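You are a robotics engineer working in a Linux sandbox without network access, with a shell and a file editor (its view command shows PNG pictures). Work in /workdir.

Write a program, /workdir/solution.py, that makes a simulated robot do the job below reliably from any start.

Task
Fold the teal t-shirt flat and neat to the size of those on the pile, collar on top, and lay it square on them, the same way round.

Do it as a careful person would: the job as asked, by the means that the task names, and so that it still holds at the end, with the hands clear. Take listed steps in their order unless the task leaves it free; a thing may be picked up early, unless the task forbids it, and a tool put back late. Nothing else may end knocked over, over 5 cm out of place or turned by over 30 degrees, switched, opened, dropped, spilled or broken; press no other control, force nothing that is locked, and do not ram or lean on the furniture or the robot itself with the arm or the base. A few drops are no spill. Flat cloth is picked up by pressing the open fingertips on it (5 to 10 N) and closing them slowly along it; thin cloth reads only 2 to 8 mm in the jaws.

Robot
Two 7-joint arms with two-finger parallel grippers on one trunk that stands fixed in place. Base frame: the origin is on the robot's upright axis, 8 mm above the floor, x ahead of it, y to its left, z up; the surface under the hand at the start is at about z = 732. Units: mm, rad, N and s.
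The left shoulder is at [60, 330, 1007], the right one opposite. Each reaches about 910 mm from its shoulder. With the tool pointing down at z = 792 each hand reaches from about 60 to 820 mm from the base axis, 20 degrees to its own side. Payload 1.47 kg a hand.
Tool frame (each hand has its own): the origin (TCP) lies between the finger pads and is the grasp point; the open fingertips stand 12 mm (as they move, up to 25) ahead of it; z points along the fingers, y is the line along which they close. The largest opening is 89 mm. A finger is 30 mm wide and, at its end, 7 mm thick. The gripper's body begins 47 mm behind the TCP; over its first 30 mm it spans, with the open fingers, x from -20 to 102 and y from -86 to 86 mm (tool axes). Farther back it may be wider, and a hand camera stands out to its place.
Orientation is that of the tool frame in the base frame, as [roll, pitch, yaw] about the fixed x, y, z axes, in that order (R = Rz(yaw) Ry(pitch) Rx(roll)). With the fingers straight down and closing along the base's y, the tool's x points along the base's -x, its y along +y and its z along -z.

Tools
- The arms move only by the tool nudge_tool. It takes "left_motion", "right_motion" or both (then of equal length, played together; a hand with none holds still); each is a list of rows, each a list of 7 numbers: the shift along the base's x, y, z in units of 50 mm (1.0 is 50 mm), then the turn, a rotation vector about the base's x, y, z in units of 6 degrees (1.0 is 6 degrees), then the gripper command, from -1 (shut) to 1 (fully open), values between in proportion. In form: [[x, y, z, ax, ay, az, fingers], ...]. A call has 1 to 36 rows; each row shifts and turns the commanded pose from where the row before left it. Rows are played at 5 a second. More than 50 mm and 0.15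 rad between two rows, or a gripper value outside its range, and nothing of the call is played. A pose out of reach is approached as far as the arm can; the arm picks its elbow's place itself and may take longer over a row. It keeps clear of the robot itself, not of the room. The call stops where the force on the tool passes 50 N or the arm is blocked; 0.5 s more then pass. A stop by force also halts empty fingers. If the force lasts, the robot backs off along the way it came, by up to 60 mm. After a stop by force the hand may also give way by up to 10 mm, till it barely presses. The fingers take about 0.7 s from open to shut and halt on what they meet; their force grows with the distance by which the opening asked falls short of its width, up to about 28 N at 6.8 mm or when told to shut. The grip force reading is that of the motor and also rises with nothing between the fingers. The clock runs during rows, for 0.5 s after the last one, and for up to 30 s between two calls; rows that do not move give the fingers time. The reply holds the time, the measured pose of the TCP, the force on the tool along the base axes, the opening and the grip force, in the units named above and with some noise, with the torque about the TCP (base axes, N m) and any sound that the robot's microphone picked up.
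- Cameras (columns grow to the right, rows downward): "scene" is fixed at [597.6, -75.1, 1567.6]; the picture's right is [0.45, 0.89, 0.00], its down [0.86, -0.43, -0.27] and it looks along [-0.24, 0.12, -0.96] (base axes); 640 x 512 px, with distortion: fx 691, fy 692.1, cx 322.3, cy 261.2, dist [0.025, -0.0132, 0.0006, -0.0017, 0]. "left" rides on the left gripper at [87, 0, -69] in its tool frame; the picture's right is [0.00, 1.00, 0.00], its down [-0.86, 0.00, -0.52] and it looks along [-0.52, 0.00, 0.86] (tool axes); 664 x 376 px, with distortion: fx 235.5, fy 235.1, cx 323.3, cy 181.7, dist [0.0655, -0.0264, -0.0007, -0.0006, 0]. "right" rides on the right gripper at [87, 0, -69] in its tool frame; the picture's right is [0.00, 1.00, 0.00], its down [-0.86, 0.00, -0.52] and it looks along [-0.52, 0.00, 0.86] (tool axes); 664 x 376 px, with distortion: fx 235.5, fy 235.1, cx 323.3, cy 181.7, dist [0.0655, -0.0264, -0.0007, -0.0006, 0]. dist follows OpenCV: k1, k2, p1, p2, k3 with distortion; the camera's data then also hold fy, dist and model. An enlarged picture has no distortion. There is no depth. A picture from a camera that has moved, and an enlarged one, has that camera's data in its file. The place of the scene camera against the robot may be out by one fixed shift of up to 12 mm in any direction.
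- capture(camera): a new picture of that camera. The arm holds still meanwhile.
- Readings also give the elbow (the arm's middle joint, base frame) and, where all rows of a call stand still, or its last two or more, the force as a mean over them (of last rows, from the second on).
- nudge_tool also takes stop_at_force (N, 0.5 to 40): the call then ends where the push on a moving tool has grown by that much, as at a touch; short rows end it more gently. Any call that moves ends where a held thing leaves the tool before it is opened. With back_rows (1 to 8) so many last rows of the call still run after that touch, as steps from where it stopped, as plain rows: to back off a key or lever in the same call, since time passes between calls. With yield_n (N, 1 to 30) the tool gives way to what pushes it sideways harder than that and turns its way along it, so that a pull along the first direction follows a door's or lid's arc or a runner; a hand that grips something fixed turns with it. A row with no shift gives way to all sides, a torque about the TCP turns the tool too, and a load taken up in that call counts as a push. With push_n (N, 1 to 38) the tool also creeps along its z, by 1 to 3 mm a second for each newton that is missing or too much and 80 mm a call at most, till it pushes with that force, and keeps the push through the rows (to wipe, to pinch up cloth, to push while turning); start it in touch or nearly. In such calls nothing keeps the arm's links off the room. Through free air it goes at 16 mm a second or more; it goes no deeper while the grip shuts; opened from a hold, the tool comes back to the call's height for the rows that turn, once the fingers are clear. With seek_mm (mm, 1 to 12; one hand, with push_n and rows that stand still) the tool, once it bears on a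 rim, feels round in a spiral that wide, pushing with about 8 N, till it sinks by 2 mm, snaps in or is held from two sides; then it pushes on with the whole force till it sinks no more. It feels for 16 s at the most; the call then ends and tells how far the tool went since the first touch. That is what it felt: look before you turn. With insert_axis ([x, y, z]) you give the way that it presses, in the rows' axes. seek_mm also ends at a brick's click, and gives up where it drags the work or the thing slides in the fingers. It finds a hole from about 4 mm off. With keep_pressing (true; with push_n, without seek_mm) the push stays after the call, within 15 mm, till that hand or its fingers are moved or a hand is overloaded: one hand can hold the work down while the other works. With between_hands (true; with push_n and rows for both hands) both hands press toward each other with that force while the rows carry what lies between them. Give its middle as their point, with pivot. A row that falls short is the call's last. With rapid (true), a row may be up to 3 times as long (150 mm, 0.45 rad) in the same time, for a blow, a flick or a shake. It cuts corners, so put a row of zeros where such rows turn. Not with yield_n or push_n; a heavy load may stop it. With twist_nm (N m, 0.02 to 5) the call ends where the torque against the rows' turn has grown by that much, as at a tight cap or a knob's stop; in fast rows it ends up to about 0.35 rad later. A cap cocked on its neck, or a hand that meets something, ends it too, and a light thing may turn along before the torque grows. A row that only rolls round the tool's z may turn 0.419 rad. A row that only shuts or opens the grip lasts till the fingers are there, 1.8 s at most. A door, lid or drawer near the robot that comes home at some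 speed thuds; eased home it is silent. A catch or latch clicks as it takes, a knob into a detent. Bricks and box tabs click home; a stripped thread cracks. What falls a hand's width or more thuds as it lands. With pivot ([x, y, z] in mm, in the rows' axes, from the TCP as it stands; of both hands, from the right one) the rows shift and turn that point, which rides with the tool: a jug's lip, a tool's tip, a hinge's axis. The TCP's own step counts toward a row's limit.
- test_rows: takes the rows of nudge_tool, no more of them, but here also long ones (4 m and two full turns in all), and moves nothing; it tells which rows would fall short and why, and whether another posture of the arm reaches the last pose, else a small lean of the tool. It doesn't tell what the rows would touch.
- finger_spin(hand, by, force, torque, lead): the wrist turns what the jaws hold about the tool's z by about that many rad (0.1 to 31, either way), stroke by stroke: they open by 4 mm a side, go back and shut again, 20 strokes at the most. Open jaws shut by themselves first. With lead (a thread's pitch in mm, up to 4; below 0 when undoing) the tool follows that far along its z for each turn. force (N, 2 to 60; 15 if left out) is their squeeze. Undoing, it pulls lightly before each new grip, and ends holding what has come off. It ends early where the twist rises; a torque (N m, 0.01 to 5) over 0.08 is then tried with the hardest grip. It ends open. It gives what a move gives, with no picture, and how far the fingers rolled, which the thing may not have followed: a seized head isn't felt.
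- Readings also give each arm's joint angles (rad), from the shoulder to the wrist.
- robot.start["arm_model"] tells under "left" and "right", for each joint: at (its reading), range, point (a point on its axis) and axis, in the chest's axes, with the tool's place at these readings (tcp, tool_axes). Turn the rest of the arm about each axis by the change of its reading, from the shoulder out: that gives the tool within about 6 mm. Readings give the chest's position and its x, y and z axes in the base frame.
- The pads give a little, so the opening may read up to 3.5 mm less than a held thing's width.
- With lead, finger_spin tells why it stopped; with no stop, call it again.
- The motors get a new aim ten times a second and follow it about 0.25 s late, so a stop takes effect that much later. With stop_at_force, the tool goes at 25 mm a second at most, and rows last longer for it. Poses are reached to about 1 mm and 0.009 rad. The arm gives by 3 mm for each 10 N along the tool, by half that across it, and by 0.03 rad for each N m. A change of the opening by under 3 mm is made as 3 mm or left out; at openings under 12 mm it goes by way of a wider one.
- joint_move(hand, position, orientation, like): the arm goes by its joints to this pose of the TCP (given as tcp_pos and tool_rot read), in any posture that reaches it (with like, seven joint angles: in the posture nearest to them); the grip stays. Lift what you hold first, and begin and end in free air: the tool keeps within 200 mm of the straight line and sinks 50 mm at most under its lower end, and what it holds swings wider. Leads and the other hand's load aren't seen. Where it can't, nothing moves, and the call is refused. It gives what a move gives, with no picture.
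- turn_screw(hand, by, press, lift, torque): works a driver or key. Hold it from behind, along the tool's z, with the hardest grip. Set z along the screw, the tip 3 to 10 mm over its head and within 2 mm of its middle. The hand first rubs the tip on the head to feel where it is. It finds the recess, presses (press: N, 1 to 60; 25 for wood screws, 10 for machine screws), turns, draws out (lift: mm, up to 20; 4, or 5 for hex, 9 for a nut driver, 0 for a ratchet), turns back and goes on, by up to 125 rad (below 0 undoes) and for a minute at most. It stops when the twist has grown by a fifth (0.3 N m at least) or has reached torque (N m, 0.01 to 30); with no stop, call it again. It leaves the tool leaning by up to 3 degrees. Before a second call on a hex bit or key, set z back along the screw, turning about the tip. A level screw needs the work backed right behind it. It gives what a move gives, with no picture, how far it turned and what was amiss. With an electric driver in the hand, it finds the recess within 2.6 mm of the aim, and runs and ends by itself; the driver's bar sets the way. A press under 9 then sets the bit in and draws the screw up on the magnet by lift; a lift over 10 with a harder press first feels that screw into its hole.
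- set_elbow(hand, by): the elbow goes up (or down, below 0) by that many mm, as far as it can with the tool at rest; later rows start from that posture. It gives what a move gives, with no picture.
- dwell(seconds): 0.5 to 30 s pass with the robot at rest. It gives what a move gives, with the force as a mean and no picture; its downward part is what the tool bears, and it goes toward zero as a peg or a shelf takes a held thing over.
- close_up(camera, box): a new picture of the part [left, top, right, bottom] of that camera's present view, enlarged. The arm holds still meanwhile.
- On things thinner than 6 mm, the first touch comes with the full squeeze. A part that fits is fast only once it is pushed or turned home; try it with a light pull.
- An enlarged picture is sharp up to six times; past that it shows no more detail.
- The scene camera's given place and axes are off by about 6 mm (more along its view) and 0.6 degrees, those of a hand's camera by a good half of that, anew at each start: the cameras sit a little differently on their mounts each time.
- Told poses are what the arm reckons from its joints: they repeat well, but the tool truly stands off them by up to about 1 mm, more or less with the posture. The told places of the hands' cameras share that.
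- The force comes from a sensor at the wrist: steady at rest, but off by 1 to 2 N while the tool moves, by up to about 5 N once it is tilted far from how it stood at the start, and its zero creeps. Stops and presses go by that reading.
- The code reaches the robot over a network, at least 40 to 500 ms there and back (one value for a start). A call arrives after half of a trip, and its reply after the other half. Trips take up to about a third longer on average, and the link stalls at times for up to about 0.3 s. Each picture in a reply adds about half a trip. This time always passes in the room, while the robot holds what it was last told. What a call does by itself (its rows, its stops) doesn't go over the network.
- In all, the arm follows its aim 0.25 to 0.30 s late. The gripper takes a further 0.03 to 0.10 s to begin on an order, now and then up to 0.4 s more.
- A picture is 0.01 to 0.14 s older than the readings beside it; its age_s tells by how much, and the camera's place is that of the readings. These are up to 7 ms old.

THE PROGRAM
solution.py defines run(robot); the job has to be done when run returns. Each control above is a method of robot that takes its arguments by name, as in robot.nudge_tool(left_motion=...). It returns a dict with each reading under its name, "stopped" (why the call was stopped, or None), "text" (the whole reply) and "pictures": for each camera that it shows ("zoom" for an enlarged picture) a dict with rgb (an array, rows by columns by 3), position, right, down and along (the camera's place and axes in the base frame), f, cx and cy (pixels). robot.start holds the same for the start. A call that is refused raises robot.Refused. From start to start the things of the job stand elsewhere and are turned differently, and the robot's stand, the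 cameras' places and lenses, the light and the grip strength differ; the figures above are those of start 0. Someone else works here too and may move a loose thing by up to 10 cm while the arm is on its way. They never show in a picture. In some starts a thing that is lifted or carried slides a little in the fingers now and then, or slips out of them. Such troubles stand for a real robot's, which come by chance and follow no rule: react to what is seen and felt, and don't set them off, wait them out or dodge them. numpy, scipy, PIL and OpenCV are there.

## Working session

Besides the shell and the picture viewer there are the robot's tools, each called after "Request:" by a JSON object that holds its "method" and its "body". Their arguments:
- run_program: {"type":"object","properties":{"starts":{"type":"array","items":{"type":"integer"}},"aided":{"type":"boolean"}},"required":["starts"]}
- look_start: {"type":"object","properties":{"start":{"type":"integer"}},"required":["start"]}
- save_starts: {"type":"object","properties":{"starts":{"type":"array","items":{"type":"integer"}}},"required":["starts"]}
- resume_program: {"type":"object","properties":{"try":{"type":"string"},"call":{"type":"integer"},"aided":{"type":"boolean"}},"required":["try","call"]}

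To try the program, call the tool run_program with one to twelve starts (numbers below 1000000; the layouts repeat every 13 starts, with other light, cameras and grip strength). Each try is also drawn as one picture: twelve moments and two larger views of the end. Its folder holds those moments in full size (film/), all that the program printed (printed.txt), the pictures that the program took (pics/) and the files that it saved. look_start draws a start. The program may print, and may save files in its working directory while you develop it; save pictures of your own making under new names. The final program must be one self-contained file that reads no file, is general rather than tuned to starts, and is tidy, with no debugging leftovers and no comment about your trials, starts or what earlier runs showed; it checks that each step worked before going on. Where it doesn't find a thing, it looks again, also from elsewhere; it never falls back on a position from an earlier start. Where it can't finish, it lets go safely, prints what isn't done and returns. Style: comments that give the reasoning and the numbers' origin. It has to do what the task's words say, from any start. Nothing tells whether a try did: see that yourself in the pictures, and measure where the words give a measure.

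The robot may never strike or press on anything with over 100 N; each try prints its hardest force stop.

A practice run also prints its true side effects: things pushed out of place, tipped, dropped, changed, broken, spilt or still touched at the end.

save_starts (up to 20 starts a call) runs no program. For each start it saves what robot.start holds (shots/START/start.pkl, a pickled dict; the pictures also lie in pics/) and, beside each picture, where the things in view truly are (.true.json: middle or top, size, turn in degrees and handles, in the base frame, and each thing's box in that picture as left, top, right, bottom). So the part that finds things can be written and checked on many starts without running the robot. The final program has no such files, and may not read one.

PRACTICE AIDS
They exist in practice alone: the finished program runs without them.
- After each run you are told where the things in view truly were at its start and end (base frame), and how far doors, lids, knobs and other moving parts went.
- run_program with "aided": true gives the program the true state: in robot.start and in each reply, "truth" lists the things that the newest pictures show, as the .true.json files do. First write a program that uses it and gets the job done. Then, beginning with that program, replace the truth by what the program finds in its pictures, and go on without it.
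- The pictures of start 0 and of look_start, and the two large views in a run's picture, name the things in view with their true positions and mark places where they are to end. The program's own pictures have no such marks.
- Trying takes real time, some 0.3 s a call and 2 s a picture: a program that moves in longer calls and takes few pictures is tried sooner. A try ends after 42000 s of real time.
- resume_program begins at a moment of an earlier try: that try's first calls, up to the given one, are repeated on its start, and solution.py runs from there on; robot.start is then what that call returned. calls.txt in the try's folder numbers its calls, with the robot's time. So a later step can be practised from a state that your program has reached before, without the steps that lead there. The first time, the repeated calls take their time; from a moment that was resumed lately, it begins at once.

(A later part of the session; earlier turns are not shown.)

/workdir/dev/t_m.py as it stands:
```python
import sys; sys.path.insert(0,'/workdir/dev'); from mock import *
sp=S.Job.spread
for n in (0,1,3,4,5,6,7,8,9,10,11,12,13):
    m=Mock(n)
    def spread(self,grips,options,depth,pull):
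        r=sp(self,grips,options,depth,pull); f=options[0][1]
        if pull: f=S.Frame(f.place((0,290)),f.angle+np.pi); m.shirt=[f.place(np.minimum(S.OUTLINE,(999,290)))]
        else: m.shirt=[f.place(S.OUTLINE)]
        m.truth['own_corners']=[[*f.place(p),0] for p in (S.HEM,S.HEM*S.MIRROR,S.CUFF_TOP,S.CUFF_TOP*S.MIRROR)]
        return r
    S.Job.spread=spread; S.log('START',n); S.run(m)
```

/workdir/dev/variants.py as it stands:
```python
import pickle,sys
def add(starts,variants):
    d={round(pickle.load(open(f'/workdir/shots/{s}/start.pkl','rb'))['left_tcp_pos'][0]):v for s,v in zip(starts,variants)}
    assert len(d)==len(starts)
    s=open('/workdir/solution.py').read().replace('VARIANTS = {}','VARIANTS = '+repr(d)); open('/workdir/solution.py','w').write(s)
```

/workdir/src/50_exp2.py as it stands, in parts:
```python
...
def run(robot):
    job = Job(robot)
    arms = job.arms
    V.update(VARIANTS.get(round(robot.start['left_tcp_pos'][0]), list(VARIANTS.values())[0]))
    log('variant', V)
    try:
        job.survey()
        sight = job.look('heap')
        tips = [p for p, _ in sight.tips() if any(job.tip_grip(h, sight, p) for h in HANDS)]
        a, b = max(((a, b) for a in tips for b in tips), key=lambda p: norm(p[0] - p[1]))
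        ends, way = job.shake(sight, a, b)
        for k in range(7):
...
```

```bash
cd /workdir; sed -i "s/round(pickle.load(open(f'\/workdir\/shots\/{s}\/start.pkl','rb'))\['left_tcp_pos'\]\[0\])/round(10*pickle.load(open(f'\/workdir\/shots\/{s}\/start.pkl','rb'))['pictures']['scene']['position'][0])/" dev/variants.py
sed -i "s/round(robot.start\['left_tcp_pos'\]\[0\])/round(10 * robot.start['pictures']['scene']['position'][0])/" src/50_exp2.py
cat > dev/b2.sh <<'EE'
cd /workdir
dev/build.sh 00_head.py 05_dbg.py 10_see.py 20_arms.py 30_shirt.py 40_job.py 50_exp2.py
python3 - <<'E'
import sys; sys.path.insert(0,'dev'); from variants import add
K=('mode','bite','order','tilt','wipe','h','half')
add([0,1,3,4,5,6,7,8,9,10,12,13],[dict(zip(K,v)) for v in [
('across',22,'sh',0.6,35,9,'c1'),('across',15,'hs',0.6,35,9,'h2'),('across',22,'sh',0.0,35,9,'c2'),('along',22,'sh',0.7,10,9,'c1'),
('across',15,'sh',0.6,5,9,'h1'),('across',22,'ahs',0.6,35,7,'c2'),('across',15,'sh',0.6,35,7,'h2'),('along',18,'hs',0.7,10,9,'h1'),
('along',22,'sh',0.7,10,9,'c2'),('across',22,'hs',0.6,35,7,'c1'),('across',28,'hs',0.6,40,7,'h2'),('across',18,'ash',0.6,35,9,'c1')]])
E
EE
bash dev/b2.sh; cd /tmp/m; rm -f *; python3 /workdir/dev/t_m.py; grep -E "START|lay|fold|hem|Error" log.txt | cut -d']' -f2- | tr '\n' ' ' | sed 's/START/\n/g; s/fold//g' | tr -d "'" | cut -c1-420
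```

```text
988 solution.py
Setback('out of reach')
 
 0  lay 3.44 [719, 129] 76.0 [-0.97  0.24] 211.84  hem [across, across] False  lay 24.33 [379, 249] 80.0 [ 0.98 -0.17] 253.36   {right: (across, 130, 0.0, 0.0)}   {right: (across, 27, 0.0, 0.24)}   {left: (across, 84, 0.0, 0.6)}   {left: (across, 47, 0.0, 0.6)}   {left: (across, 182, 0.53, 0.6)}  
 1  lay 3.01 [705, 87] 76.0 [-0.97  0.24] 211.98  hem [across, across] False  lay 16.04 [325, 247] 90.0 [1. 0.] 255.29   {right: (across, 44, 0.0, 0.24)}   {left: (across, 123, 0.0, 0.6)}   {left: (across, 44, 0.0, 0.6)}   {left: (across, 128, 0.0, 0.6)}   {left: (across, 172, 0.0, 0.0), right: (across, 172, 0.0, 0.0)}  
 3  lay 1.44 [578, 238] 76.0 [-0.97  0.24] 210.85  hem [across, across] False  lay 7.76 [278, 278] 60.0 [ 0.87 -0.5 ] 253.37   {right: (across, 135, 0.0, 0.0)}   {right: (across, 28, 0.0, 0.0)}   {left: (across, 79, 0.0, 0.0)}   {left: (across, 46, 0.0, 0.0)}   {left: (across, 187, 0.0, 0.0), right: (across, 189, 0.0, 0.0)}  
 4  lay 3.27 [723, 94] 90.0 [-1.  0.] 212.23  hem [across, across] False  lay 22.01 [363, 214] 90.0 [1. 0.] 256.01   {right: (along, 138, 0.0, 0.0)}   {right: (along, 53, 0.0, 0.28)}   {left: (along, 118, 0.0, 0.7)}   {left: (along, 54, 0.0, 0.7)}   {left: (across, 181, 0.26, 0.7)}  
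 5  lay 2.57 [693, 29] 90.0 [-1.  0.] 209.14  hem [across, across] False  lay 11.24 [313, 209] 90.0 [1. 0.] 254.03   {right: (across, 125, 0.0, 0.0)}   {right: (across, 43, 0.0, 0.48)}   {left: (across, 105, 0.0, 0.6)}   {left: (across, 43, 0.0, 0.6)}   {right: (across, 174, 0.0, 0.0)}  
 6  lay 1.78 [611, 205] 76.0 [-0.97  0.24] 214.7  hem [across, across] False  lay 8.66 [291, 285] 70.0 [ 0.94 -0.34] 255.29   {left: (across, 37, 0.0, 0.6)}   {right: (across, 37, 0.0, 0.24)}   {right: (across, 119, 0.0, 0.0)}   {left: (across, 36, 0.0, 0.6)}   {left: (across, 37, 0.0, 0.6)}   {left: (across, 119, 0.0, 0.6)}   {left: (across, 189, 0.0, 0.6), right: (across, 188, 0.1, 0.6)}  
 7  lay 2.68 [697, 51] 90.0 [-1.  0.] 212.49  hem [across, across] False  lay 15.11 [337, 211] 90.0 [1. 0.] 254.04   {right: (across, 127, 0.0, 0.0)}   {right: (across, 43, 0.0, 0.36)}   {left: (across, 107, 0.0, 0.6)}   {left: (across, 43, 0.0, 0.6)}   {left: (across, 172, 0.0, 0.0), right: (across, 172, 0.0, 0.0)}  
 8  lay 18.4 [799, 137] 90.0 [-1.  0.] 209.24  hem [across, across] False  lay 91.01 [479, 317] 70.0 [ 0.94 -0.34] 256.01   {left: (along, 54, 0.0, 0.7)}   {right: (along, 137, 0.1, 0.0)}   {left: (along, 53, 0.0, 0.7)}   {left: (along, 136, 0.95, 0.7)}   {left: (across, 176, 0.0, 0.0)}  
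 9  lay 2.46 [687, 12] 90.0 [-1.  0.] 211.95  hem [across, across] False  lay 12.44 [327, 252] 90.0 [1. 0.] 256.01   {left: (along, 135, 0.0, 0.7)}   {right: (along, 53, 0.0, 0.28)}   {left: (along, 118, 0.0, 0.7)}   {left: (along, 54, 0.0, 0.7)}  
 10  lay 6.84 [764, -4] 90.0 [-1.  0.] 211.87  hem [across, across] False  lay 37.83 [524, -304] 160.0 [0.34 0.94] 256.0   {right: (across, 27, 0.0, 0.6)}   {right: (across, 112, 0.79, 0.6)}   {right: (across, 46, 0.0, 0.6)}   {left: (across, 103, 0.0, 0.0)}   {left: (across, 183, 0.0, 0.0)}  
 11  lay 2.64 [637, 257] 76.0 [-0.97  0.24] 213.27  hem [across, across] False  lay 10.52 [337, 397] 60.0 [ 0.87 -0.5 ] 255.31   {left: (across, 136, 0.0, 0.6)}   {right: (across, 29, 0.0, 0.0)}   {left: (across, 89, 0.0, 0.6)}   {left: (across, 45, 0.0, 0.6)}   {left: (across, 182, 0.0, 0.6)}  
 12  lay 3.13 [720, 48] 90.0 [-1.  0.] 209.78  hem [across, across] False  lay 27.85 [380, 168] 90.0 [1. 0.] 252.04   {left: (across, 30, 0.0, 0.6)}   {right: (across, 112, 0.0, 0.0)}   {left: (across, 30, 0.0, 0.6)}   {left: (across, 115, 0.0, 0.12)}   {left: (across, 174, 0.0, 0.0), right: (across, 172, 0.0, 0.0)}  
 13  lay 1.71 [646, 19] 104.0 [-0.97 -0.24] 210.86  hem [across, across] False  lay 8.37 [306, -261] 130.0 [0.77 0.64] 253.37   {right: (across, 41, 0.0, 0.6)}   {right: (across, 121, 0.0, 0.6)}   {right: (across, 40, 0.0, 0.6)}   {left: (across, 40, 0.0, 0.36)}   {left: (across, 126, 0.0, 0.0)}   {left: (across, 39, 0.0, 0.24)}   {left: (across, 181, 0.0, 0.48)} 
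```

```bash
cd /workdir && ls && wc -l src/* dev/*
```

```text
__pycache__
dev
pics
runs
shots
solution.py
src
start0
view
   66 src/00_head.py
   30 src/05_dbg.py
  142 src/10_see.py
  219 src/20_arms.py
  114 src/30_shirt.py
  217 src/40_job.py
  158 src/50_exp1.py
  200 src/50_exp2.py
   10 dev/b2.sh
   29 dev/base.py
    2 dev/build.sh
   22 dev/geo.py
   46 dev/mock.py
   12 dev/mont.py
   18 dev/sheet.py
   13 dev/t_f.py
   11 dev/t_m.py
   21 dev/t_table.py
    5 dev/variants.py
 1335 total
```

```bash
cd /workdir && cat src/00_head.py src/05_dbg.py src/10_see.py src/20_arms.py
```

```text
import cv2
import numpy as np
from scipy import ndimage, optimize
from scipy.spatial import cKDTree
from scipy.spatial.transform import Rotation

HANDS = ("left", "right")
OTHER = {"left": "right", "right": "left"}
UP = np.array([0.0, 0.0, 1.0])


class Setback(Exception):
    """A step did not work; the shirt can be taken up again from where it lies."""


class GiveUp(Exception):
    """The job cannot be finished."""


# ------------------------------------------------------------------ geometry

def norm(v):
    return np.linalg.norm(v, axis=-1)


def unit(v):
    return np.asarray(v, float) / max(norm(v), 1e-9)


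def direction(angle):
    return np.stack([np.cos(angle), np.sin(angle)], -1)


def bearing(v):
    v = np.asarray(v)
    return np.arctan2(v[..., 1], v[..., 0])


def wrap(angle):
    return (angle + np.pi) % (2 * np.pi) - np.pi


def leftward(v):
    """v turned by a quarter turn, anticlockwise as seen from above."""
    v = np.asarray(v)
    return np.stack([-v[..., 1], v[..., 0]], -1)


def turn(axis, angle):
    return Rotation.from_rotvec(np.asarray(axis, float) * angle).as_matrix()


def turn_between(start, end):
    return Rotation.from_matrix(end @ start.T).as_rotvec()


def swing(towards, angle):
    """The turn that swings downward-pointing fingertips towards a level direction."""
    return turn([towards[1], -towards[0], 0.0], angle)


def tool(heading, lean=0.0):
    """Fingers down, camera side towards heading, tips swung that way by lean."""
    return swing(direction(heading), lean) @ turn(UP, heading) @ np.diag([1.0, -1.0, -1.0])


import time as _time, pickle as _pickle
_T0 = _time.time()
_DBG = dict(n=0, calls=0, sim=0.0, truth=None)
def log(*a):
    with open('log.txt', 'a') as f:
        with np.printoptions(precision=2, suppress=True, linewidth=200):
            print(f"[{_time.time()-_T0:5.0f} {_DBG['sim']:5.1f} c{_DBG['calls']}]", *[np.round(x).astype(int).tolist() if isinstance(x, np.ndarray) and x.size and np.abs(x).max() > 20 else (round(float(x), 2) if isinstance(x, (float, np.floating)) else x) for x in a], file=f)
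def note(reply):
    _DBG['calls'] += 1
    _DBG['sim'] = reply.get('time', _DBG['sim'])
    for t in reply.get('truth') or []:
        if 'teal' in t['name']: _DBG['truth'] = t
        if 'orange' in t['name']: _DBG['pile'] = t
def dump(name, obj):
    _pickle.dump(obj, open(name + '.pkl', 'wb'))
def show(name, top, rgb, lines=(), points=()):
    im = np.ascontiguousarray(rgb[..., ::-1]).copy()
    for l in lines:
        cv2.polylines(im, [np.round(top.pixel(np.asarray(l)[..., :2])).astype(np.int32)], True, (0, 255, 255), 1)
    for p in points:
        cv2.circle(im, tuple(int(v) for v in np.round(top.pixel(np.asarray(p)[:2]))), 4, (255, 0, 255), 1)
    t = _DBG['truth']
    if t:
        for p, c in zip(t['own_corners'] + [t['neck']], [(0, 0, 255), (0, 0, 255), (255, 0, 0), (255, 0, 0), (255, 255, 255)]):
            cv2.circle(im, tuple(int(v) for v in np.round(top.pixel(np.array(p[:2])))), 2, c, -1)
        log('truth', name, {k: v for k, v in t.items() if k not in ('name', 'box')})
    _DBG['n'] += 1
    cv2.imwrite(f"v{_DBG['n']:02d}_{name}.jpg", im.transpose(1, 0, 2)[::-1, ::-1], [cv2.IMWRITE_JPEG_QUALITY, 92])


# ------------------------------------------------------------------- pictures

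def project(picture, points):
    """Pixels of base-frame points; far outside the picture for points that it cannot show."""
    rel = np.asarray(points, np.float32) - np.float32(picture["position"])
    depth = rel @ np.float32(picture["along"])
    x, y = (np.clip(rel @ np.float32(picture[axis]) / np.maximum(depth, 1), -5, 5) for axis in ("right", "down"))
    k1, k2, p1, p2, k3 = (float(k) for k in picture.get("dist", np.zeros(5)))
    r2 = x * x + y * y
    gain = 1 + r2 * (k1 + r2 * (k2 + r2 * k3))
    u = picture["cx"] + picture["f"] * (x * gain + 2 * p1 * x * y + p2 * (r2 + 2 * x * x))
    v = picture["cy"] + picture.get("fy", picture["f"]) * (y * gain + p1 * (r2 + 2 * y * y) + 2 * p2 * x * y)
    pixels = np.stack([u, v], -1).astype(np.float32)
    pixels[(depth < 1) | (gain < 0.9)] = -1e4  # past the picture's corners the lens model folds back
    return pixels


def rays(picture, pixels):
    """Base-frame directions of sight through pixels."""
    matrix = np.array([[picture["f"], 0, picture["cx"]],
                       [0, picture.get("fy", picture["f"]), picture["cy"]], [0, 0, 1]])
    flat = cv2.undistortPoints(np.array(pixels, float).reshape(-1, 1, 2), matrix,
                               np.array(picture.get("dist", np.zeros(5)), float))[:, 0]
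    return flat @ np.array([picture["right"], picture["down"]]) + picture["along"]


def on_plane(picture, pixels, z):
    """Where the sight lines through pixels meet the level plane at height z."""
    sight = rays(picture, pixels)
    eye = np.asarray(picture["position"])
    return (eye + sight * ((z - eye[2]) / np.minimum(sight[:, 2:], -1e-3)))[:, :2]


def meeting_point(eyes, sights):
    """The point nearest to several sight lines, and how far the worst of them misses it."""
    across = [np.eye(3) - np.outer(unit(s), unit(s)) for s in sights]
    point = np.linalg.lstsq(sum(across), sum(a @ e for a, e in zip(across, eyes)), rcond=None)[0]
    return point, max(norm(a @ (point - e)) for a, e in zip(across, eyes))


def balanced(picture):
    """The picture without its colour cast, judged by its bright greyish pixels (the table top)."""
    pixels = picture["rgb"][::4, ::4].reshape(-1, 3).astype(np.float32)
    bright = pixels.max(1)
    grey = (np.ptp(pixels, axis=1) < 0.22 * bright) & (bright > 90) & (bright < 250)
    if grey.mean() < 0.03:
        return picture
    cast = np.median(pixels[grey] / pixels[grey].mean(1, keepdims=True), 0)
    return dict(picture, rgb=np.clip(picture["rgb"] / cast + 0.5, 0, 255).astype(np.uint8))


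def tealness(rgb):
    """How far red falls short of green and blue: about 0.5 on teal, 0 on grey, in any light."""
    red, green, blue = cv2.split(cv2.GaussianBlur(rgb, (3, 3), 0.7).astype(np.float32))
    score = (np.minimum(green, blue) - red) / (np.maximum(green, blue) + 8)
    return np.where((blue > 0.6 * green) & (blue < 1.35 * green), score, 0)


TEAL = 0.2  # a pixel that is half shirt and half (brighter) table scores about this


def disc(radius):
    return cv2.getStructuringElement(cv2.MORPH_ELLIPSE, (2 * int(radius) + 1,) * 2)


def opened(mask, radius):
    return cv2.morphologyEx(mask.astype(np.uint8), cv2.MORPH_OPEN, disc(radius)) > 0


def grown(mask, radius):
    return cv2.dilate(mask.astype(np.uint8), disc(radius)) > 0


def largest(mask):
    count, labels, stats, _ = cv2.connectedComponentsWithStats(mask.astype(np.uint8))
    return labels == 1 + np.argmax(stats[1:, cv2.CC_STAT_AREA]) if count > 1 else mask.astype(bool)


def middle_pixel(mask):
    return np.argwhere(mask).mean(0)[::-1]


class Top:
    """A square grid on a level plane, on which pictures are laid as if seen from straight above."""

    def __init__(self, centre, half, pitch):
        self.pitch = pitch
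        self.size = int(2 * half / pitch)
        self.origin = np.asarray(centre[:2], float) - half
        steps = np.arange(self.size, dtype=np.float32)
        self.xy = self.point(np.stack(np.meshgrid(steps, steps), -1)).astype(np.float32)

    def point(self, pixel):
        return self.origin + np.asarray(pixel) * self.pitch

    def pixel(self, point):
        return (np.asarray(point) - self.origin) / self.pitch

    def lay(self, picture, z, *images):
        pixels = project(picture, np.dstack([self.xy, np.full(self.xy.shape[:2], z, np.float32)]))
        return [cv2.remap(image, pixels, None, cv2.INTER_LINEAR) for image in images]

    def read(self, image, points):
        index = np.clip(np.rint(self.pixel(points)).astype(int), 0, self.size - 1)
        return image[index[..., 1], index[..., 0]]

    def fill(self, polygon):
        mask = np.zeros((self.size, self.size), np.uint8)
        cv2.fillPoly(mask, [np.rint(self.pixel(polygon) * 16).astype(np.int32)], 1, shift=4)
        return mask > 0

    def outline(self, mask):
        """The mask's outer edge, anticlockwise as seen from above."""
        found = cv2.findContours(mask.astype(np.uint8), cv2.RETR_EXTERNAL, cv2.CHAIN_APPROX_NONE)[0]
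        edge = max(found, key=cv2.contourArea)
        return self.point(edge[::1 if cv2.contourArea(edge, True) > 0 else -1, 0])

    def depth(self, mask):
        """Distance to the mask's edge in mm: above zero inside, below outside."""
        inside, outside = (cv2.distanceTransform(m.astype(np.uint8), cv2.DIST_L2, 5) for m in (mask, ~mask))
        return np.where(mask, inside - 0.5, 0.5 - outside) * self.pitch

    def area(self, mask):
        return mask.sum() * self.pitch ** 2


def table_pixels(rgb, shirt, clear):
    """The smooth patch round the shirt that has the colour of the shirt's surroundings."""
    shade = np.log(cv2.GaussianBlur(rgb, (0, 0), 1.5).astype(np.float32) + 8)
    ring = grown(shirt, 22) & ~grown(shirt, 10) & clear
    if not ring.any():
        return ring
    change = shade - np.median(shade[ring], 0)
    light = change.mean(2)
    slope = np.hypot(*np.gradient(light))
    # Lamps and lens change the brightness across the top by far more than its tint, but slowly.
    alike = (norm(change - light[..., None]) < 0.06) & (np.abs(light) < 0.5) & (slope < 0.015) & clear
    labels = cv2.connectedComponents(opened(alike, 4).astype(np.uint8))[1]
    votes = np.bincount(labels[ring], minlength=2)[1:]
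    return labels == 1 + np.argmax(votes) if votes.any() else np.zeros_like(ring)


# ----------------------------------------------------------------------- arms

WIDE = 89.0                             # the jaws' largest opening
TIP = np.array([0.0, 0.0, 24.5])        # the shut fingertips, in tool axes
FINGER_HALF = 15.0                      # half a finger's width
LENS = np.array([87.0, 0.0, -69.0])     # the hand camera, in tool axes
CARRY, BRISK = 45.0, 90.0               # mm a row: with cloth in the jaws, and with empty hands


def shortening(opening):
    """How far the fingertips draw back as they open: they swing on 55 mm links, straight at 18 mm."""
    return 54.4 - np.sqrt(55.0 ** 2 - (opening / 2 - 9) ** 2)


class Pose:
    """Where a hand's fingertips are, how the tool is turned and how far the jaws are open."""

    def __init__(self, point, rot, opening):
        self.point, self.rot, self.opening = np.asarray(point, float), rot, opening

    @property
    def tcp(self):
        return self.point - self.rot @ TIP

    def moved(self, shift=0.0, opening=None):
        return Pose(self.point + shift, self.rot, self.opening if opening is None else opening)

    def lowest(self):
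        """Height of the lowest corner of the fingertips and of the gripper's body."""
        tips = [(x, y * (self.opening / 2 + 7), -shortening(self.opening))
                for x in (-FINGER_HALF, FINGER_HALF) for y in (-1, 1)]
        body = [(x, y, -47 - TIP[2]) for x in (-20, 102) for y in (-86, 86)]
        return self.point[2] + np.min(np.array(tips + body) @ self.rot[2])

    def resting(self, z):
        """The pose, raised or lowered till its lowest corner is at z."""
        return self.moved((z - self.lowest()) * UP)

    def towards(self, other, share):
        return Pose(self.point + (other.point - self.point) * share,
                    turn(turn_between(self.rot, other.rot), share) @ self.rot,
                    self.opening + (other.opening - self.opening) * share)


class Arms:
    """Moves the hands along paths. A path is a list of legs: ({hand: Pose}, mm a row)."""

    def __init__(self, robot):
        self.robot = robot
        self.state = robot.start
        self.aim = {hand: self.measured(hand) for hand in HANDS}
        for hand in HANDS: #D
            if self.aim[hand].opening < 15 and self.state[hand + '_finger_force'] > 5: self.aim[hand].opening = 0 #D
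        note(robot.start); _DBG['calls'] = 0 #D
        self.shoulder = {}
        for hand in HANDS:
            model = robot.start["arm_model"][hand]
            joints = np.array(model["point"])
            self.shoulder[hand] = joints[0] + self.state["chest position"]
        # Both arms are built alike. 20 mm are kept back from the stretched arm's span.
        self.span = norm(joints[3] - joints[0]) + norm(joints[4] - joints[3]) - 20
        hand_axis, from_wrist = np.array(model["tool_axes"][2]), np.array(model["tcp"]) - joints[4]
        self.hand_length = from_wrist @ hand_axis + TIP[2]
        self.hand_offset = norm(np.cross(from_wrist, hand_axis))

    def measured(self, hand):
        rot = Rotation.from_euler("xyz", self.state[hand + "_tool_rot"]).as_matrix()
        return Pose(self.state[hand + "_tcp_pos"] + rot @ TIP, rot, self.state[hand + "_gripper_width"])

    def force(self, hand):
        return np.array(self.state[hand + "_contact_force"])

    def holds(self, hand):
        """Empty jaws shut to nothing; the thinnest pinch of cloth keeps them about 2 mm apart."""
        return self.aim[hand].opening == 0 and self.state[hand + "_gripper_width"] > 0.7

    # What the arms can reach

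    def outward(self, hand, point):
        return unit(point[:2] - self.shoulder[hand][:2])

    def stretch(self, hand, pose):
        """Distance from shoulder to wrist, which sits off the tool's axis on the shoulder's side."""
        rel = pose.point - self.hand_length * pose.rot[:, 2] - self.shoulder[hand]
        along = rel @ pose.rot[:, 2]
        return np.hypot(along, norm(rel - along * pose.rot[:, 2]) - self.hand_offset)

    def reaches(self, hand, pose):
        return self.stretch(hand, pose) <= self.span

    def lean_needed(self, hand, places, z):
        """The outward lean, in degrees, that lets the fingertips reach these places; 999 if none does."""
        leans = np.radians(np.arange(0, 91, 5))
        rise = z - self.shoulder[hand][2] + self.hand_length * np.cos(leans) - self.hand_offset * np.sin(leans)
        reach = self.hand_length * np.sin(leans) + self.hand_offset * np.cos(leans)
        reach = np.where(np.abs(rise) < self.span, reach + np.sqrt(np.abs(self.span ** 2 - rise ** 2)), 0)
        last = np.argmax(reach) + 1
        distance = norm(np.asarray(places)[..., :2] - self.shoulder[hand][:2])
        lean = np.interp(distance, reach[:last], np.degrees(leans[:last]), right=999)
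        return np.where(distance < 250, 999, lean)  # nearer than this the hand meets its own arm's foot

    def eased(self, hand, pose):
        """The pose, with the tool leant outward as far as it must be to get there."""
        tried = []
        for lean in np.radians(np.arange(0, 100, 3)):
            tried.append(Pose(pose.point, swing(self.outward(hand, pose.point), lean) @ pose.rot, pose.opening))
            if self.reaches(hand, tried[-1]):
                return tried[-1]
        return min(tried, key=lambda leant: self.stretch(hand, leant))

    def viewpoint(self, hand, eye, target):
        """The pose that sees target from eye, or from as near to eye as the arm gets."""
        eye = np.array(eye, float)
        for _ in range(40):
            outward = self.outward(hand, eye)
            sight = unit(target - eye)
            # With 18 degrees of lean the spot under the camera lies in the picture's finger-free part.
            rot = swing(unit(sight[:2]), np.arccos(-sight[2])) @ tool(bearing(outward), np.radians(18))
            pose = Pose(eye + rot @ (TIP - LENS), rot, WIDE)
            if self.reaches(hand, pose):
                break
            eye -= np.append(15 * outward, 3)
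        return pose

    # Moving

    def rows(self, path):
        """The path as arguments of nudge_tool, and the poses in which it ends."""
        now = {hand: self.aim[hand] for poses, _ in path for hand in poses}
        rows = {hand: [] for hand in now}
        for poses, pace in path:
            count = 1
            for hand, pose in poses.items():
                angle = norm(turn_between(now[hand].rot, pose.rot))
                way = norm(pose.point - now[hand].point) + TIP[2] * angle
                jaws = abs(pose.opening - now[hand].opening)
                # A plain row may turn 0.15 rad, a rapid one more; the jaws make about 30 mm in a row.
                count = max(count, way / pace, angle / (0.24 if pace > CARRY else 0.14), jaws / 30)
            count = int(np.ceil(count - 1e-6))
            for hand, start in now.items():
                steps = [start.towards(poses.get(hand, start), k / count) for k in range(count + 1)]
                for a, b in zip(steps, steps[1:]):
                    rows[hand].append([*((b.tcp - a.tcp) / 50).tolist(),
                                       *(np.degrees(turn_between(a.rot, b.rot)) / 6).tolist(),
                                       float(np.clip(2 * b.opening / WIDE - 1, -1, 1))])
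            now.update(poses)
        return rows, now

    def can(self, path):
        """Whether the robot finds the whole path in reach and clear of itself."""
        now = {hand: self.aim[hand] for poses, _ in path for hand in poses}
        rows = {hand + "_motion": [] for hand in now}
        for poses, _ in path[:36]:
            for hand, a in now.items():
                b = poses.get(hand, a)
                rows[hand + "_motion"].append([*((b.tcp - a.tcp) / 50).tolist(),
                                               *(np.degrees(turn_between(a.rot, b.rot)) / 6).tolist(),
                                               float(np.clip(2 * b.opening / WIDE - 1, -1, 1))])
            now.update(poses)
        try:
            text = self.robot.test_rows(**rows)["text"]
        except self.robot.Refused as refusal:
            text = str(refusal)
        note({}); 'every row' in text or log('test', text) #D
        return "every row is in reach" in text

    def go(self, path, **options):
        """Plays a path; returns why it was stopped, or None."""
        rows, ends = self.rows(path)
        if max(pace for _, pace in path) > CARRY:
            options["rapid"] = True
        for first in range(0, max(map(len, rows.values())), 36):
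            self.state = self.robot.nudge_tool(
                **{hand + "_motion": rows[hand][first:first + 36] for hand in rows}, **options)
            note(self.state) #D
            if self.state["stopped"]:
                break
        for hand, end in ends.items():
            # Rows count from the commanded pose. Where a hand was stopped, that is where it stands.
            there = self.measured(hand)
            short = norm(there.point - end.point) > 8 or norm(turn_between(there.rot, end.rot)) > 0.06
            log(' ', hand[0], len(rows[hand]), there.point, 'w', there.opening, 'F', self.force(hand), 'q', np.array(self.state[hand + '_joint angles']).round(1), *(('SHORT', there.point - end.point, norm(turn_between(there.rot, end.rot))) if short else ())) #D
            self.aim[hand] = there.moved(opening=end.opening) if short or self.state["stopped"] else end
        extra = [l for l in self.state['text'].split('\n') if not l.startswith(('left_', 'right_', 'chest', 'time', 'left joints', 'right joints', 'truth'))] #D
        if extra: log('   !', ' / '.join(extra).split('; the commanded')[0][:300]) #D
        return self.state["stopped"]

    def swing_to(self, hand, pose):
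        """Goes to a pose by the joints, into the elbow-up posture that leaves the wrist most room."""
        place = pose.point - self.shoulder[hand]
        sign = self.robot.start["arm_model"][hand]["axis"][0][2]
        self.state = self.robot.joint_move(
            hand=hand, position=pose.tcp.tolist(), like=[float(sign * bearing(place)), 0, 0, 1.8, 0, 1.2, 0],
            orientation=Rotation.from_matrix(pose.rot).as_euler("xyz").tolist())
        note(self.state); log('  jm', hand, np.array(self.state[hand + '_joint angles']).round(1)) #D
        self.aim[hand] = self.measured(hand).moved(opening=self.aim[hand].opening)

    # Seeing

    def picture(self, hand, box=None):
        """A picture of a hand camera, whole or enlarged; "clear" marks what its fingers do not hide."""
        reply = self.robot.capture(camera=hand) if box is None else self.robot.close_up(camera=hand, box=box)
        note(reply) #D
        picture = balanced(reply["pictures"][hand if box is None else "zoom"])
        return dict(picture, clear=self.clear_of_fingers(hand, picture))

    def clear_of_fingers(self, hand, picture):
        pose = self.measured(hand)
        clear = np.ones(picture["rgb"].shape[:2], np.uint8)
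        for side in (-1, 1):
            # A finger and its links, a few mm too large: (half width, thickness, distance from the tip).
            shape = [(x * half, side * (pose.opening / 2 + y), z - shortening(pose.opening))
                     for half, thick, z in ((19, 12, 3), (20, 20, -35), (22, 40, -60))
                     for x in (-1, 1) for y in (-5, thick)]
            pixels = project(dict(picture, dist=np.zeros(5)), pose.point + np.array(shape) @ pose.rot.T)
            cv2.fillConvexPoly(clear, cv2.convexHull(np.rint(pixels).astype(np.int32)), 0)
        return clear > 0
```

```bash
cd /workdir && cat src/30_shirt.py src/40_job.py
```

```text
# ------------------------------------------------------------------ the shirt

# A flat t-shirt's outline, in mm: across from its middle line, and along from the hem to the collar.
HEM, ARMPIT, CUFF_LOW, CUFF_TOP, SHOULDER, NECK = np.array(
    [(150, 0), (152, 272), (193, 265), (243, 340), (130, 398), (48, 430)], float)
HALF_OUTLINE = np.array([HEM, ARMPIT, CUFF_LOW, CUFF_TOP, SHOULDER, NECK, (25, 412)])
MIRROR = np.array([-1.0, 1.0])
OUTLINE = np.vstack([HALF_OUTLINE, (HALF_OUTLINE * MIRROR)[::-1]])


def traced(polygon, step):
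    """Evenly spaced points round a closed polygon."""
    ring = np.vstack([polygon, polygon[:1]])
    way = np.append(0, np.cumsum(norm(np.diff(ring, axis=0))))
    marks = np.arange(0, way[-1], step)
    return np.stack([np.interp(marks, way, ring[:, k]) for k in (0, 1)], -1)


class Frame:
    """A garment's own axes on the table: across, and along towards its collar."""

    def __init__(self, origin, angle):
        self.origin, self.angle = np.asarray(origin, float), angle
        self.along = direction(angle)
        self.across = -leftward(self.along)

    def way(self, own):
        return np.asarray(own) @ np.array([self.across, self.along])

    def place(self, own):
        return self.origin + self.way(own)

    def own(self, place):
        return (np.asarray(place) - self.origin) @ np.array([self.across, self.along]).T


def fit_outline(edge, model, frames, reach=(60, 40, 25, 15, 10, 10)):
    """Slides the model's points onto an edge from several first guesses: the best frame and its mean miss."""
    tree = cKDTree(edge)
    results = []
    for frame in frames:
        for limit in reach:
            miss, index = tree.query(frame.place(model))
            weight = 1 / (1 + (miss / limit) ** 2) ** 2
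            own, seen = (np.average(points, 0, weight) for points in (model, edge[index]))
            m = ((model - own) * weight[:, None]).T @ (edge[index] - seen)
            angle = np.arctan2(m[0, 1] - m[1, 0], m[0, 0] + m[1, 1]) + np.pi / 2
            frame = Frame(seen - Frame((0, 0), angle).way(own), angle)
        results.append((frame, np.minimum(tree.query(frame.place(model))[0], 30).mean()))
    return min(results, key=lambda result: result[1])


def coloured(rgb):
    """Pixels of a strong colour other than teal."""
    hsv = cv2.cvtColor(cv2.GaussianBlur(rgb, (3, 3), 0.7), cv2.COLOR_RGB2HSV)
    return (hsv[..., 1] > 105) & (hsv[..., 2] > 70) & (tealness(rgb) < TEAL / 2)


class Sight:
    """The shirt as seen from above: what one picture shows as teal and no other as bare."""

    def __init__(self, pictures, centre, z, half=450):
        self.top = top = Top(centre, half, 2.0)
        score = np.full((top.size, top.size), np.inf, np.float32)
        printed = np.zeros(score.shape, bool)
        for picture in pictures:
            layers = np.dstack([tealness(picture["rgb"]), picture["clear"], coloured(picture["rgb"])])
            teal, clear, colour = cv2.split(top.lay(picture, z, layers.astype(np.float32))[0])
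            score = np.where(clear > 0.99, np.minimum(score, teal), score)
            printed |= colour > 0.5
        self.unseen = np.isinf(score)
        teal = opened((score > TEAL) & ~self.unseen, 1)
        # The chest print is not teal, but has teal on both sides.
        self.mask = ndimage.binary_fill_holes(largest(teal | printed & ~opened(~teal, 16)))
        self.area = top.area(self.mask)
        if self.area < 3000:
            raise Setback("the shirt is not in view")
        self.print_area = top.area(printed & ~grown(~self.mask, 3))
        self.edge = top.outline(self.mask)
        self.centre = top.point(middle_pixel(self.mask))
        self.whole = (grown(self.mask, 2) & self.unseen).sum() < 15
        self.rgb = np.zeros((top.size, top.size, 3), np.uint8) #D
        for p in pictures: #D
            rgb, clear = top.lay(p, z, p['rgb'], p['clear'].astype(np.float32)); self.rgb[clear > 0.99] = rgb[clear > 0.99] #D

    def inward(self, place, radius=35):
        """From a place on the edge towards the cloth round it."""
        cloth = self.top.xy[self.mask]
        return unit(cloth[norm(cloth - place) < radius].mean(0) - place)

    def nearest(self, place):
        return self.edge[np.argmin(norm(self.edge - place[:2]))]

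    def edge_along(self, place, way):
        """Where a line from a place on the cloth leaves it."""
        line = place + np.arange(0, 300)[:, None] * unit(way)
        return line[np.argmin(self.top.read(self.mask, line))]

    def tips(self):
        """The corners of the outline, sharpest first, each with the share of cloth in a disc round it."""
        kernel = disc(30 / self.top.pitch).astype(np.float32)
        share = self.top.read(cv2.filter2D(self.mask.astype(np.float32), -1, kernel / kernel.sum()), self.edge)
        found = []
        for k in np.argsort(share):
            if share[k] < 0.44 and all(norm(self.edge[k] - place) > 45 for place, _ in found):
                found.append((self.edge[k], share[k]))
        return found

    def as_flat_shirt(self):
        """The frame in which the outline is most like a flat shirt's, and the mean miss."""
        guesses = [Frame(self.centre - 220 * direction(a), a) for a in np.radians(np.arange(0, 360, 20))]
        return fit_outline(self.edge, traced(OUTLINE, 12), guesses)


# ------------------------------------------------------------------ the bench

MOST_LEAN = 42.0  # degrees; leant further, only the fingers' corners would meet the cloth


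class Grip:
    """A pinch: the pose with the jaws open, the pose with them shut, and the held spot in tool axes."""

    def __init__(self, start, shut, spot, strain):
        self.start, self.shut, self.strain = start, shut, strain
        self.place = spot[:2]
        self.spot = (spot - shut.point) @ shut.rot

    def pose(self, spot, turned=np.eye(3)):
        """The pose that brings the held spot there, with the tool turned from how it took hold."""
        rot = turned @ self.shut.rot
        return Pose(spot - rot @ self.spot, rot, 0)


class Bench:
    """The table, the pile on it, and the plain things the hands do there."""

    def __init__(self, robot):
        self.robot = robot
        self.arms = Arms(robot)
        self.hands = HANDS      # those that reach the table
        self.z = 750.0          # the usual height of a table, till it is seen and felt
        self.where = None       # the shirt's last known place

    def at(self, place, height):
        return np.array([place[0], place[1], self.z + height])

    def go(self, path, **options):
        stopped = self.arms.go(path, **options)
        if stopped:
            raise Setback(stopped)

    # Finding things

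    def survey(self):
        arms = self.arms
        pictures = []
        for camera, picture in self.robot.start["pictures"].items():
            clear = (arms.clear_of_fingers(camera, picture) if camera in HANDS
                     else np.ones(picture["rgb"].shape[:2], bool))
            pictures.append(dict(balanced(picture), clear=clear, camera=camera))
        blobs = [largest(opened(tealness(p["rgb"]) > TEAL, 2)) for p in pictures]
        best = int(np.argmax([blob.sum() for blob in blobs]))
        self.where = on_plane(pictures[best], middle_pixel(blobs[best]), self.z)[0]
        self.hands = tuple(h for h in HANDS if norm(self.where - arms.shoulder[h][:2]) < 1000)
        views = self.viewpoints(self.where)
        waiting = list(views)
        for hand in waiting + waiting:
            if hand in waiting:
                try:
                    arms.swing_to(hand, views[hand])
                    waiting.remove(hand)
                except self.robot.Refused as e:
                    log('refused', e) #D
        near = [arms.picture(hand) for hand in self.hands]
        if len(self.hands) == 1:
            hand = self.hands[0]
            aside = 250 * leftward(arms.outward(hand, self.where)) * (1 if hand == "left" else -1)
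            self.go([({hand: arms.viewpoint(hand, self.at(self.where + aside, 520), self.at(self.where, 0))}, BRISK)])
            near.append(arms.picture(hand))
        middles = [rays(p, middle_pixel(largest(opened(tealness(p["rgb"]) > TEAL, 2))))[0] for p in near]
        heap, _ = meeting_point([p["position"] for p in near], middles)
        log('heap', heap, _) #D
        self.where, self.z = heap[:2], heap[2] - 20
        pictures = near + [p for p, blob in zip(pictures, blobs) if p["camera"] in HANDS and blob.sum() > 1500]
        self.map_table(pictures)
        self.feel_table(Sight(near, self.where, self.z))
        self.map_table(pictures)
        show('table', self.plan, self.plan.lay(near[-1], self.z, near[-1]['rgb'])[0], [self.table_edge, self.pile_edge]) #D

    def map_table(self, pictures):
        self.plan = plan = Top(self.where, 900, 5.0)
        seen = np.zeros((plan.size, plan.size), bool)
        for picture in pictures:
            shirt = largest(opened(tealness(picture["rgb"]) > TEAL, 2))
            patch = grown(table_pixels(picture["rgb"], shirt, picture["clear"]), 3)  # blur ate the rim
            seen |= plan.lay(picture, self.z, patch.astype(np.float32))[0] > 0.5
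        self.table_edge = cv2.convexHull(plan.outline(seen).astype(np.float32))[:, 0]
        self.on_table = plan.depth(plan.fill(self.table_edge))
        colour = np.zeros_like(seen)
        for picture in pictures[:2]:
            colour |= plan.lay(picture, self.z + 35, coloured(picture["rgb"]).astype(np.float32))[0] > 0.5
        pile = largest(opened(colour & (self.on_table > -30), 4))
        self.pile_edge = plan.outline(pile)
        self.off_pile = -plan.depth(pile)

    def feel_table(self, sight):
        """Finds the table's height by touching a bare place."""
        places = self.plan.xy[::4, ::4].reshape(-1, 2)
        room = np.minimum(self.room(places), cKDTree(sight.top.xy[sight.mask][::7]).query(places)[0])
        hand = self.hands[0]
        cost = (norm(places - self.arms.aim[hand].point[:2]) + 50 * self.arms.lean_needed(hand, places, self.z)
                + 20 * np.maximum(130 - room, 0))
        place = places[np.argmin(cost)]
        above = Pose(self.at(place, 45), tool(bearing(self.arms.outward(hand, place))), 18)
        back = self.arms.aim[hand]
        self.go([({hand: above.moved(100 * UP)}, BRISK), ({hand: above}, 35)])
        if not self.arms.go([({hand: above.moved(-100 * UP)}, 3)], stop_at_force=5):
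            raise GiveUp("the table top is not where the pictures put it")
        log('table', self.z, self.arms.measured(hand).lowest()) #D
        self.z = self.arms.measured(hand).lowest()
        self.go([({hand: above.moved(100 * UP)}, CARRY), ({hand: back}, BRISK)])

    def room(self, places):
        """Distance from the table's edge or the pile, whichever is nearer."""
        return np.minimum(self.plan.read(self.on_table, places), self.plan.read(self.off_pile, places) - 20)

    def viewpoints(self, place, hands=None):
        hands = hands or self.hands
        views = {}
        for hand in hands:
            aside = np.array([-40, 200 if hand == "left" else -200]) if len(hands) == 2 else 0
            views[hand] = self.arms.viewpoint(hand, self.at(place + aside, 520), self.at(place, 0))
        return views

    def look(self, name='', hands=None, height=4):
        views = self.viewpoints(self.where, hands)
        if any(norm(self.arms.aim[hand].point - pose.point) > 60 for hand, pose in views.items()):
            self.go([(views, BRISK)])
        pictures = [self.arms.picture(hand) for hand in views]
        sight = Sight(pictures, self.where, self.z + height)
        self.where = sight.centre
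        log('look', name, sight.area, sight.print_area, sight.whole) #D
        show(name, sight.top, sight.rgb, [], []); dump(f"s{_DBG['n']:02d}", dict(mask=np.packbits(sight.mask), origin=sight.top.origin, truth=_DBG['truth'], z=self.z, name=name, print_area=sight.print_area)) #D
        px = project(pictures[0], np.c_[sight.edge, np.full(len(sight.edge), self.z)]); lo, hi = np.maximum(px.min(0) - 8, 0), np.minimum(px.max(0) + 8, (663, 375)) #D
        zoom = self.arms.picture(list(views)[0], [int(v) for v in (*lo, *hi)]); cv2.imwrite(f"z{_DBG['n']:02d}_{name}.jpg", zoom['rgb'][..., ::-1]) #D
        return sight

    # Taking hold and letting go

    def grip(self, hand, place, across, opening, slack=0.0, sweep=False):
        """The pinch at place that shuts along `across`, or up to slack (rad) off it; None if out of reach.

        With sweep, one finger stays at the place and the other comes to it, moving along `across`.
        Far places need a lean. The tool leans only about its closing line, so that both fingertips
        still meet the table."""
        arms = self.arms
        if self.plan.read(self.off_pile, place) < 45 or self.plan.read(self.on_table, place) < 5:
            return None
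        outward = bearing(arms.outward(hand, place))
        wanted = wrap(2 * (bearing(leftward(across)) - outward)) / 2
        options = {(lean + 0.6 * off, wanted - np.sign(wanted) * off, lean)
                   for off in np.linspace(0, min(slack, abs(wanted)), 6)
                   for lean in np.radians(np.arange(0, MOST_LEAN + 1, 3))}
        for strain, heading, lean in sorted(options):
            rot = tool(outward + heading, lean)
            # A leaning finger touches with its rear corner, so that is what goes to the place.
            ahead = 0.7 * FINGER_HALF * min(lean / 0.35, 1) * direction(outward + heading)
            shut = Pose(self.at(place + ahead, 0), rot, 0).resting(self.z)
            travel = sweep * opening / 2 * rot[:, 1] * np.sign(rot[:2, 1] @ across)
            start = shut.moved(-travel, opening).resting(self.z)
            if arms.reaches(hand, start) and norm(place - arms.shoulder[hand][:2]) > 230:
                return Grip(start, shut, self.at(place, 0), strain)
        return None

    def aside(self, hand, places):
        """A pose in which this hand is out of the way while the other works at these places."""
        side = 1 if hand == "left" else -1
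        y = side * max(np.max(side * np.asarray(places)[:, 1]) + 350, 330)
        point = self.at((420, y), 400)
        return self.arms.eased(hand, Pose(point, tool(bearing(self.arms.outward(hand, point)), 0.3), WIDE))

    def approach(self, grips, places=()):
        """The path that brings the open jaws to just above the cloth, and an idle hand out of the way."""
        high = {hand: self.arms.eased(hand, grip.start.moved(85 * UP)) for hand, grip in grips.items()}
        for hand in set(self.hands) - set(grips):
            high[hand] = self.aside(hand, [grips[OTHER[hand]].place, self.where, *places])
        return [(high, BRISK), ({hand: grip.start.moved(20 * UP) for hand, grip in grips.items()}, 33)]

    def pinch(self, grips, bunched=False, places=()):
        """Presses the open fingertips on the cloth and shuts them along it."""
        arms = self.arms
        path = self.approach(grips, places)
        # Flat cloth is pressed with about 7 N when the fingertips are sent 1 mm below the table top.
        sink = dict.fromkeys(grips, -1.0)
        def pressed(hands):
            return {hand: grips[hand].start.moved(sink[hand] * UP) for hand in hands}
        if not arms.can(path + [(pressed(grips), 10)]):
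            raise Setback("the hands cannot get to the cloth there")
        if bunched:
            self.go(path)
            path, feeling = [], list(grips)
            while feeling and (stopped := arms.go([(pressed(feeling), 5)], stop_at_force=5)):
                for hand in list(feeling):
                    height = arms.aim[hand].lowest() - self.z
                    if f"{OTHER[hand]} hand" not in stopped or height < 3:
                        sink[hand] = max(height - 2.5, -1.5)
                        feeling.remove(hand)
        path.append((pressed(grips), 8))
        for share in (0.25, 0.5, 0.75, 1, 1):
            path.append(({hand: grip.start.towards(grip.shut, share).resting(self.z + sink[hand])
                          for hand, grip in grips.items()}, 20))
        self.go(path)

    def rise(self, poses):
        """The legs that take open hands from these poses up to look."""
        return [({hand: self.arms.eased(hand, pose.moved(70 * UP)) for hand, pose in poses.items()}, 36),
                (self.viewpoints(self.where, tuple(poses)), BRISK)]

    def release(self, poses, opening=30, wipe=0.0):
        """The legs that open the jaws, stroke the pinched edge flat along wipe, and rise."""
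        ajar = {hand: pose.moved(0.15 * wipe, opening).resting(pose.lowest()) for hand, pose in poses.items()}
        off = {hand: self.arms.eased(hand, pose.moved(0.85 * wipe)).resting(pose.lowest())
               for hand, pose in ajar.items()}
        return [(ajar, 25), (off, 15)] + self.rise(off)

    def check_hold(self, hands):
        for hand in hands:
            if not self.arms.holds(hand):
                raise Setback(f"the {hand} hand has no cloth")
```

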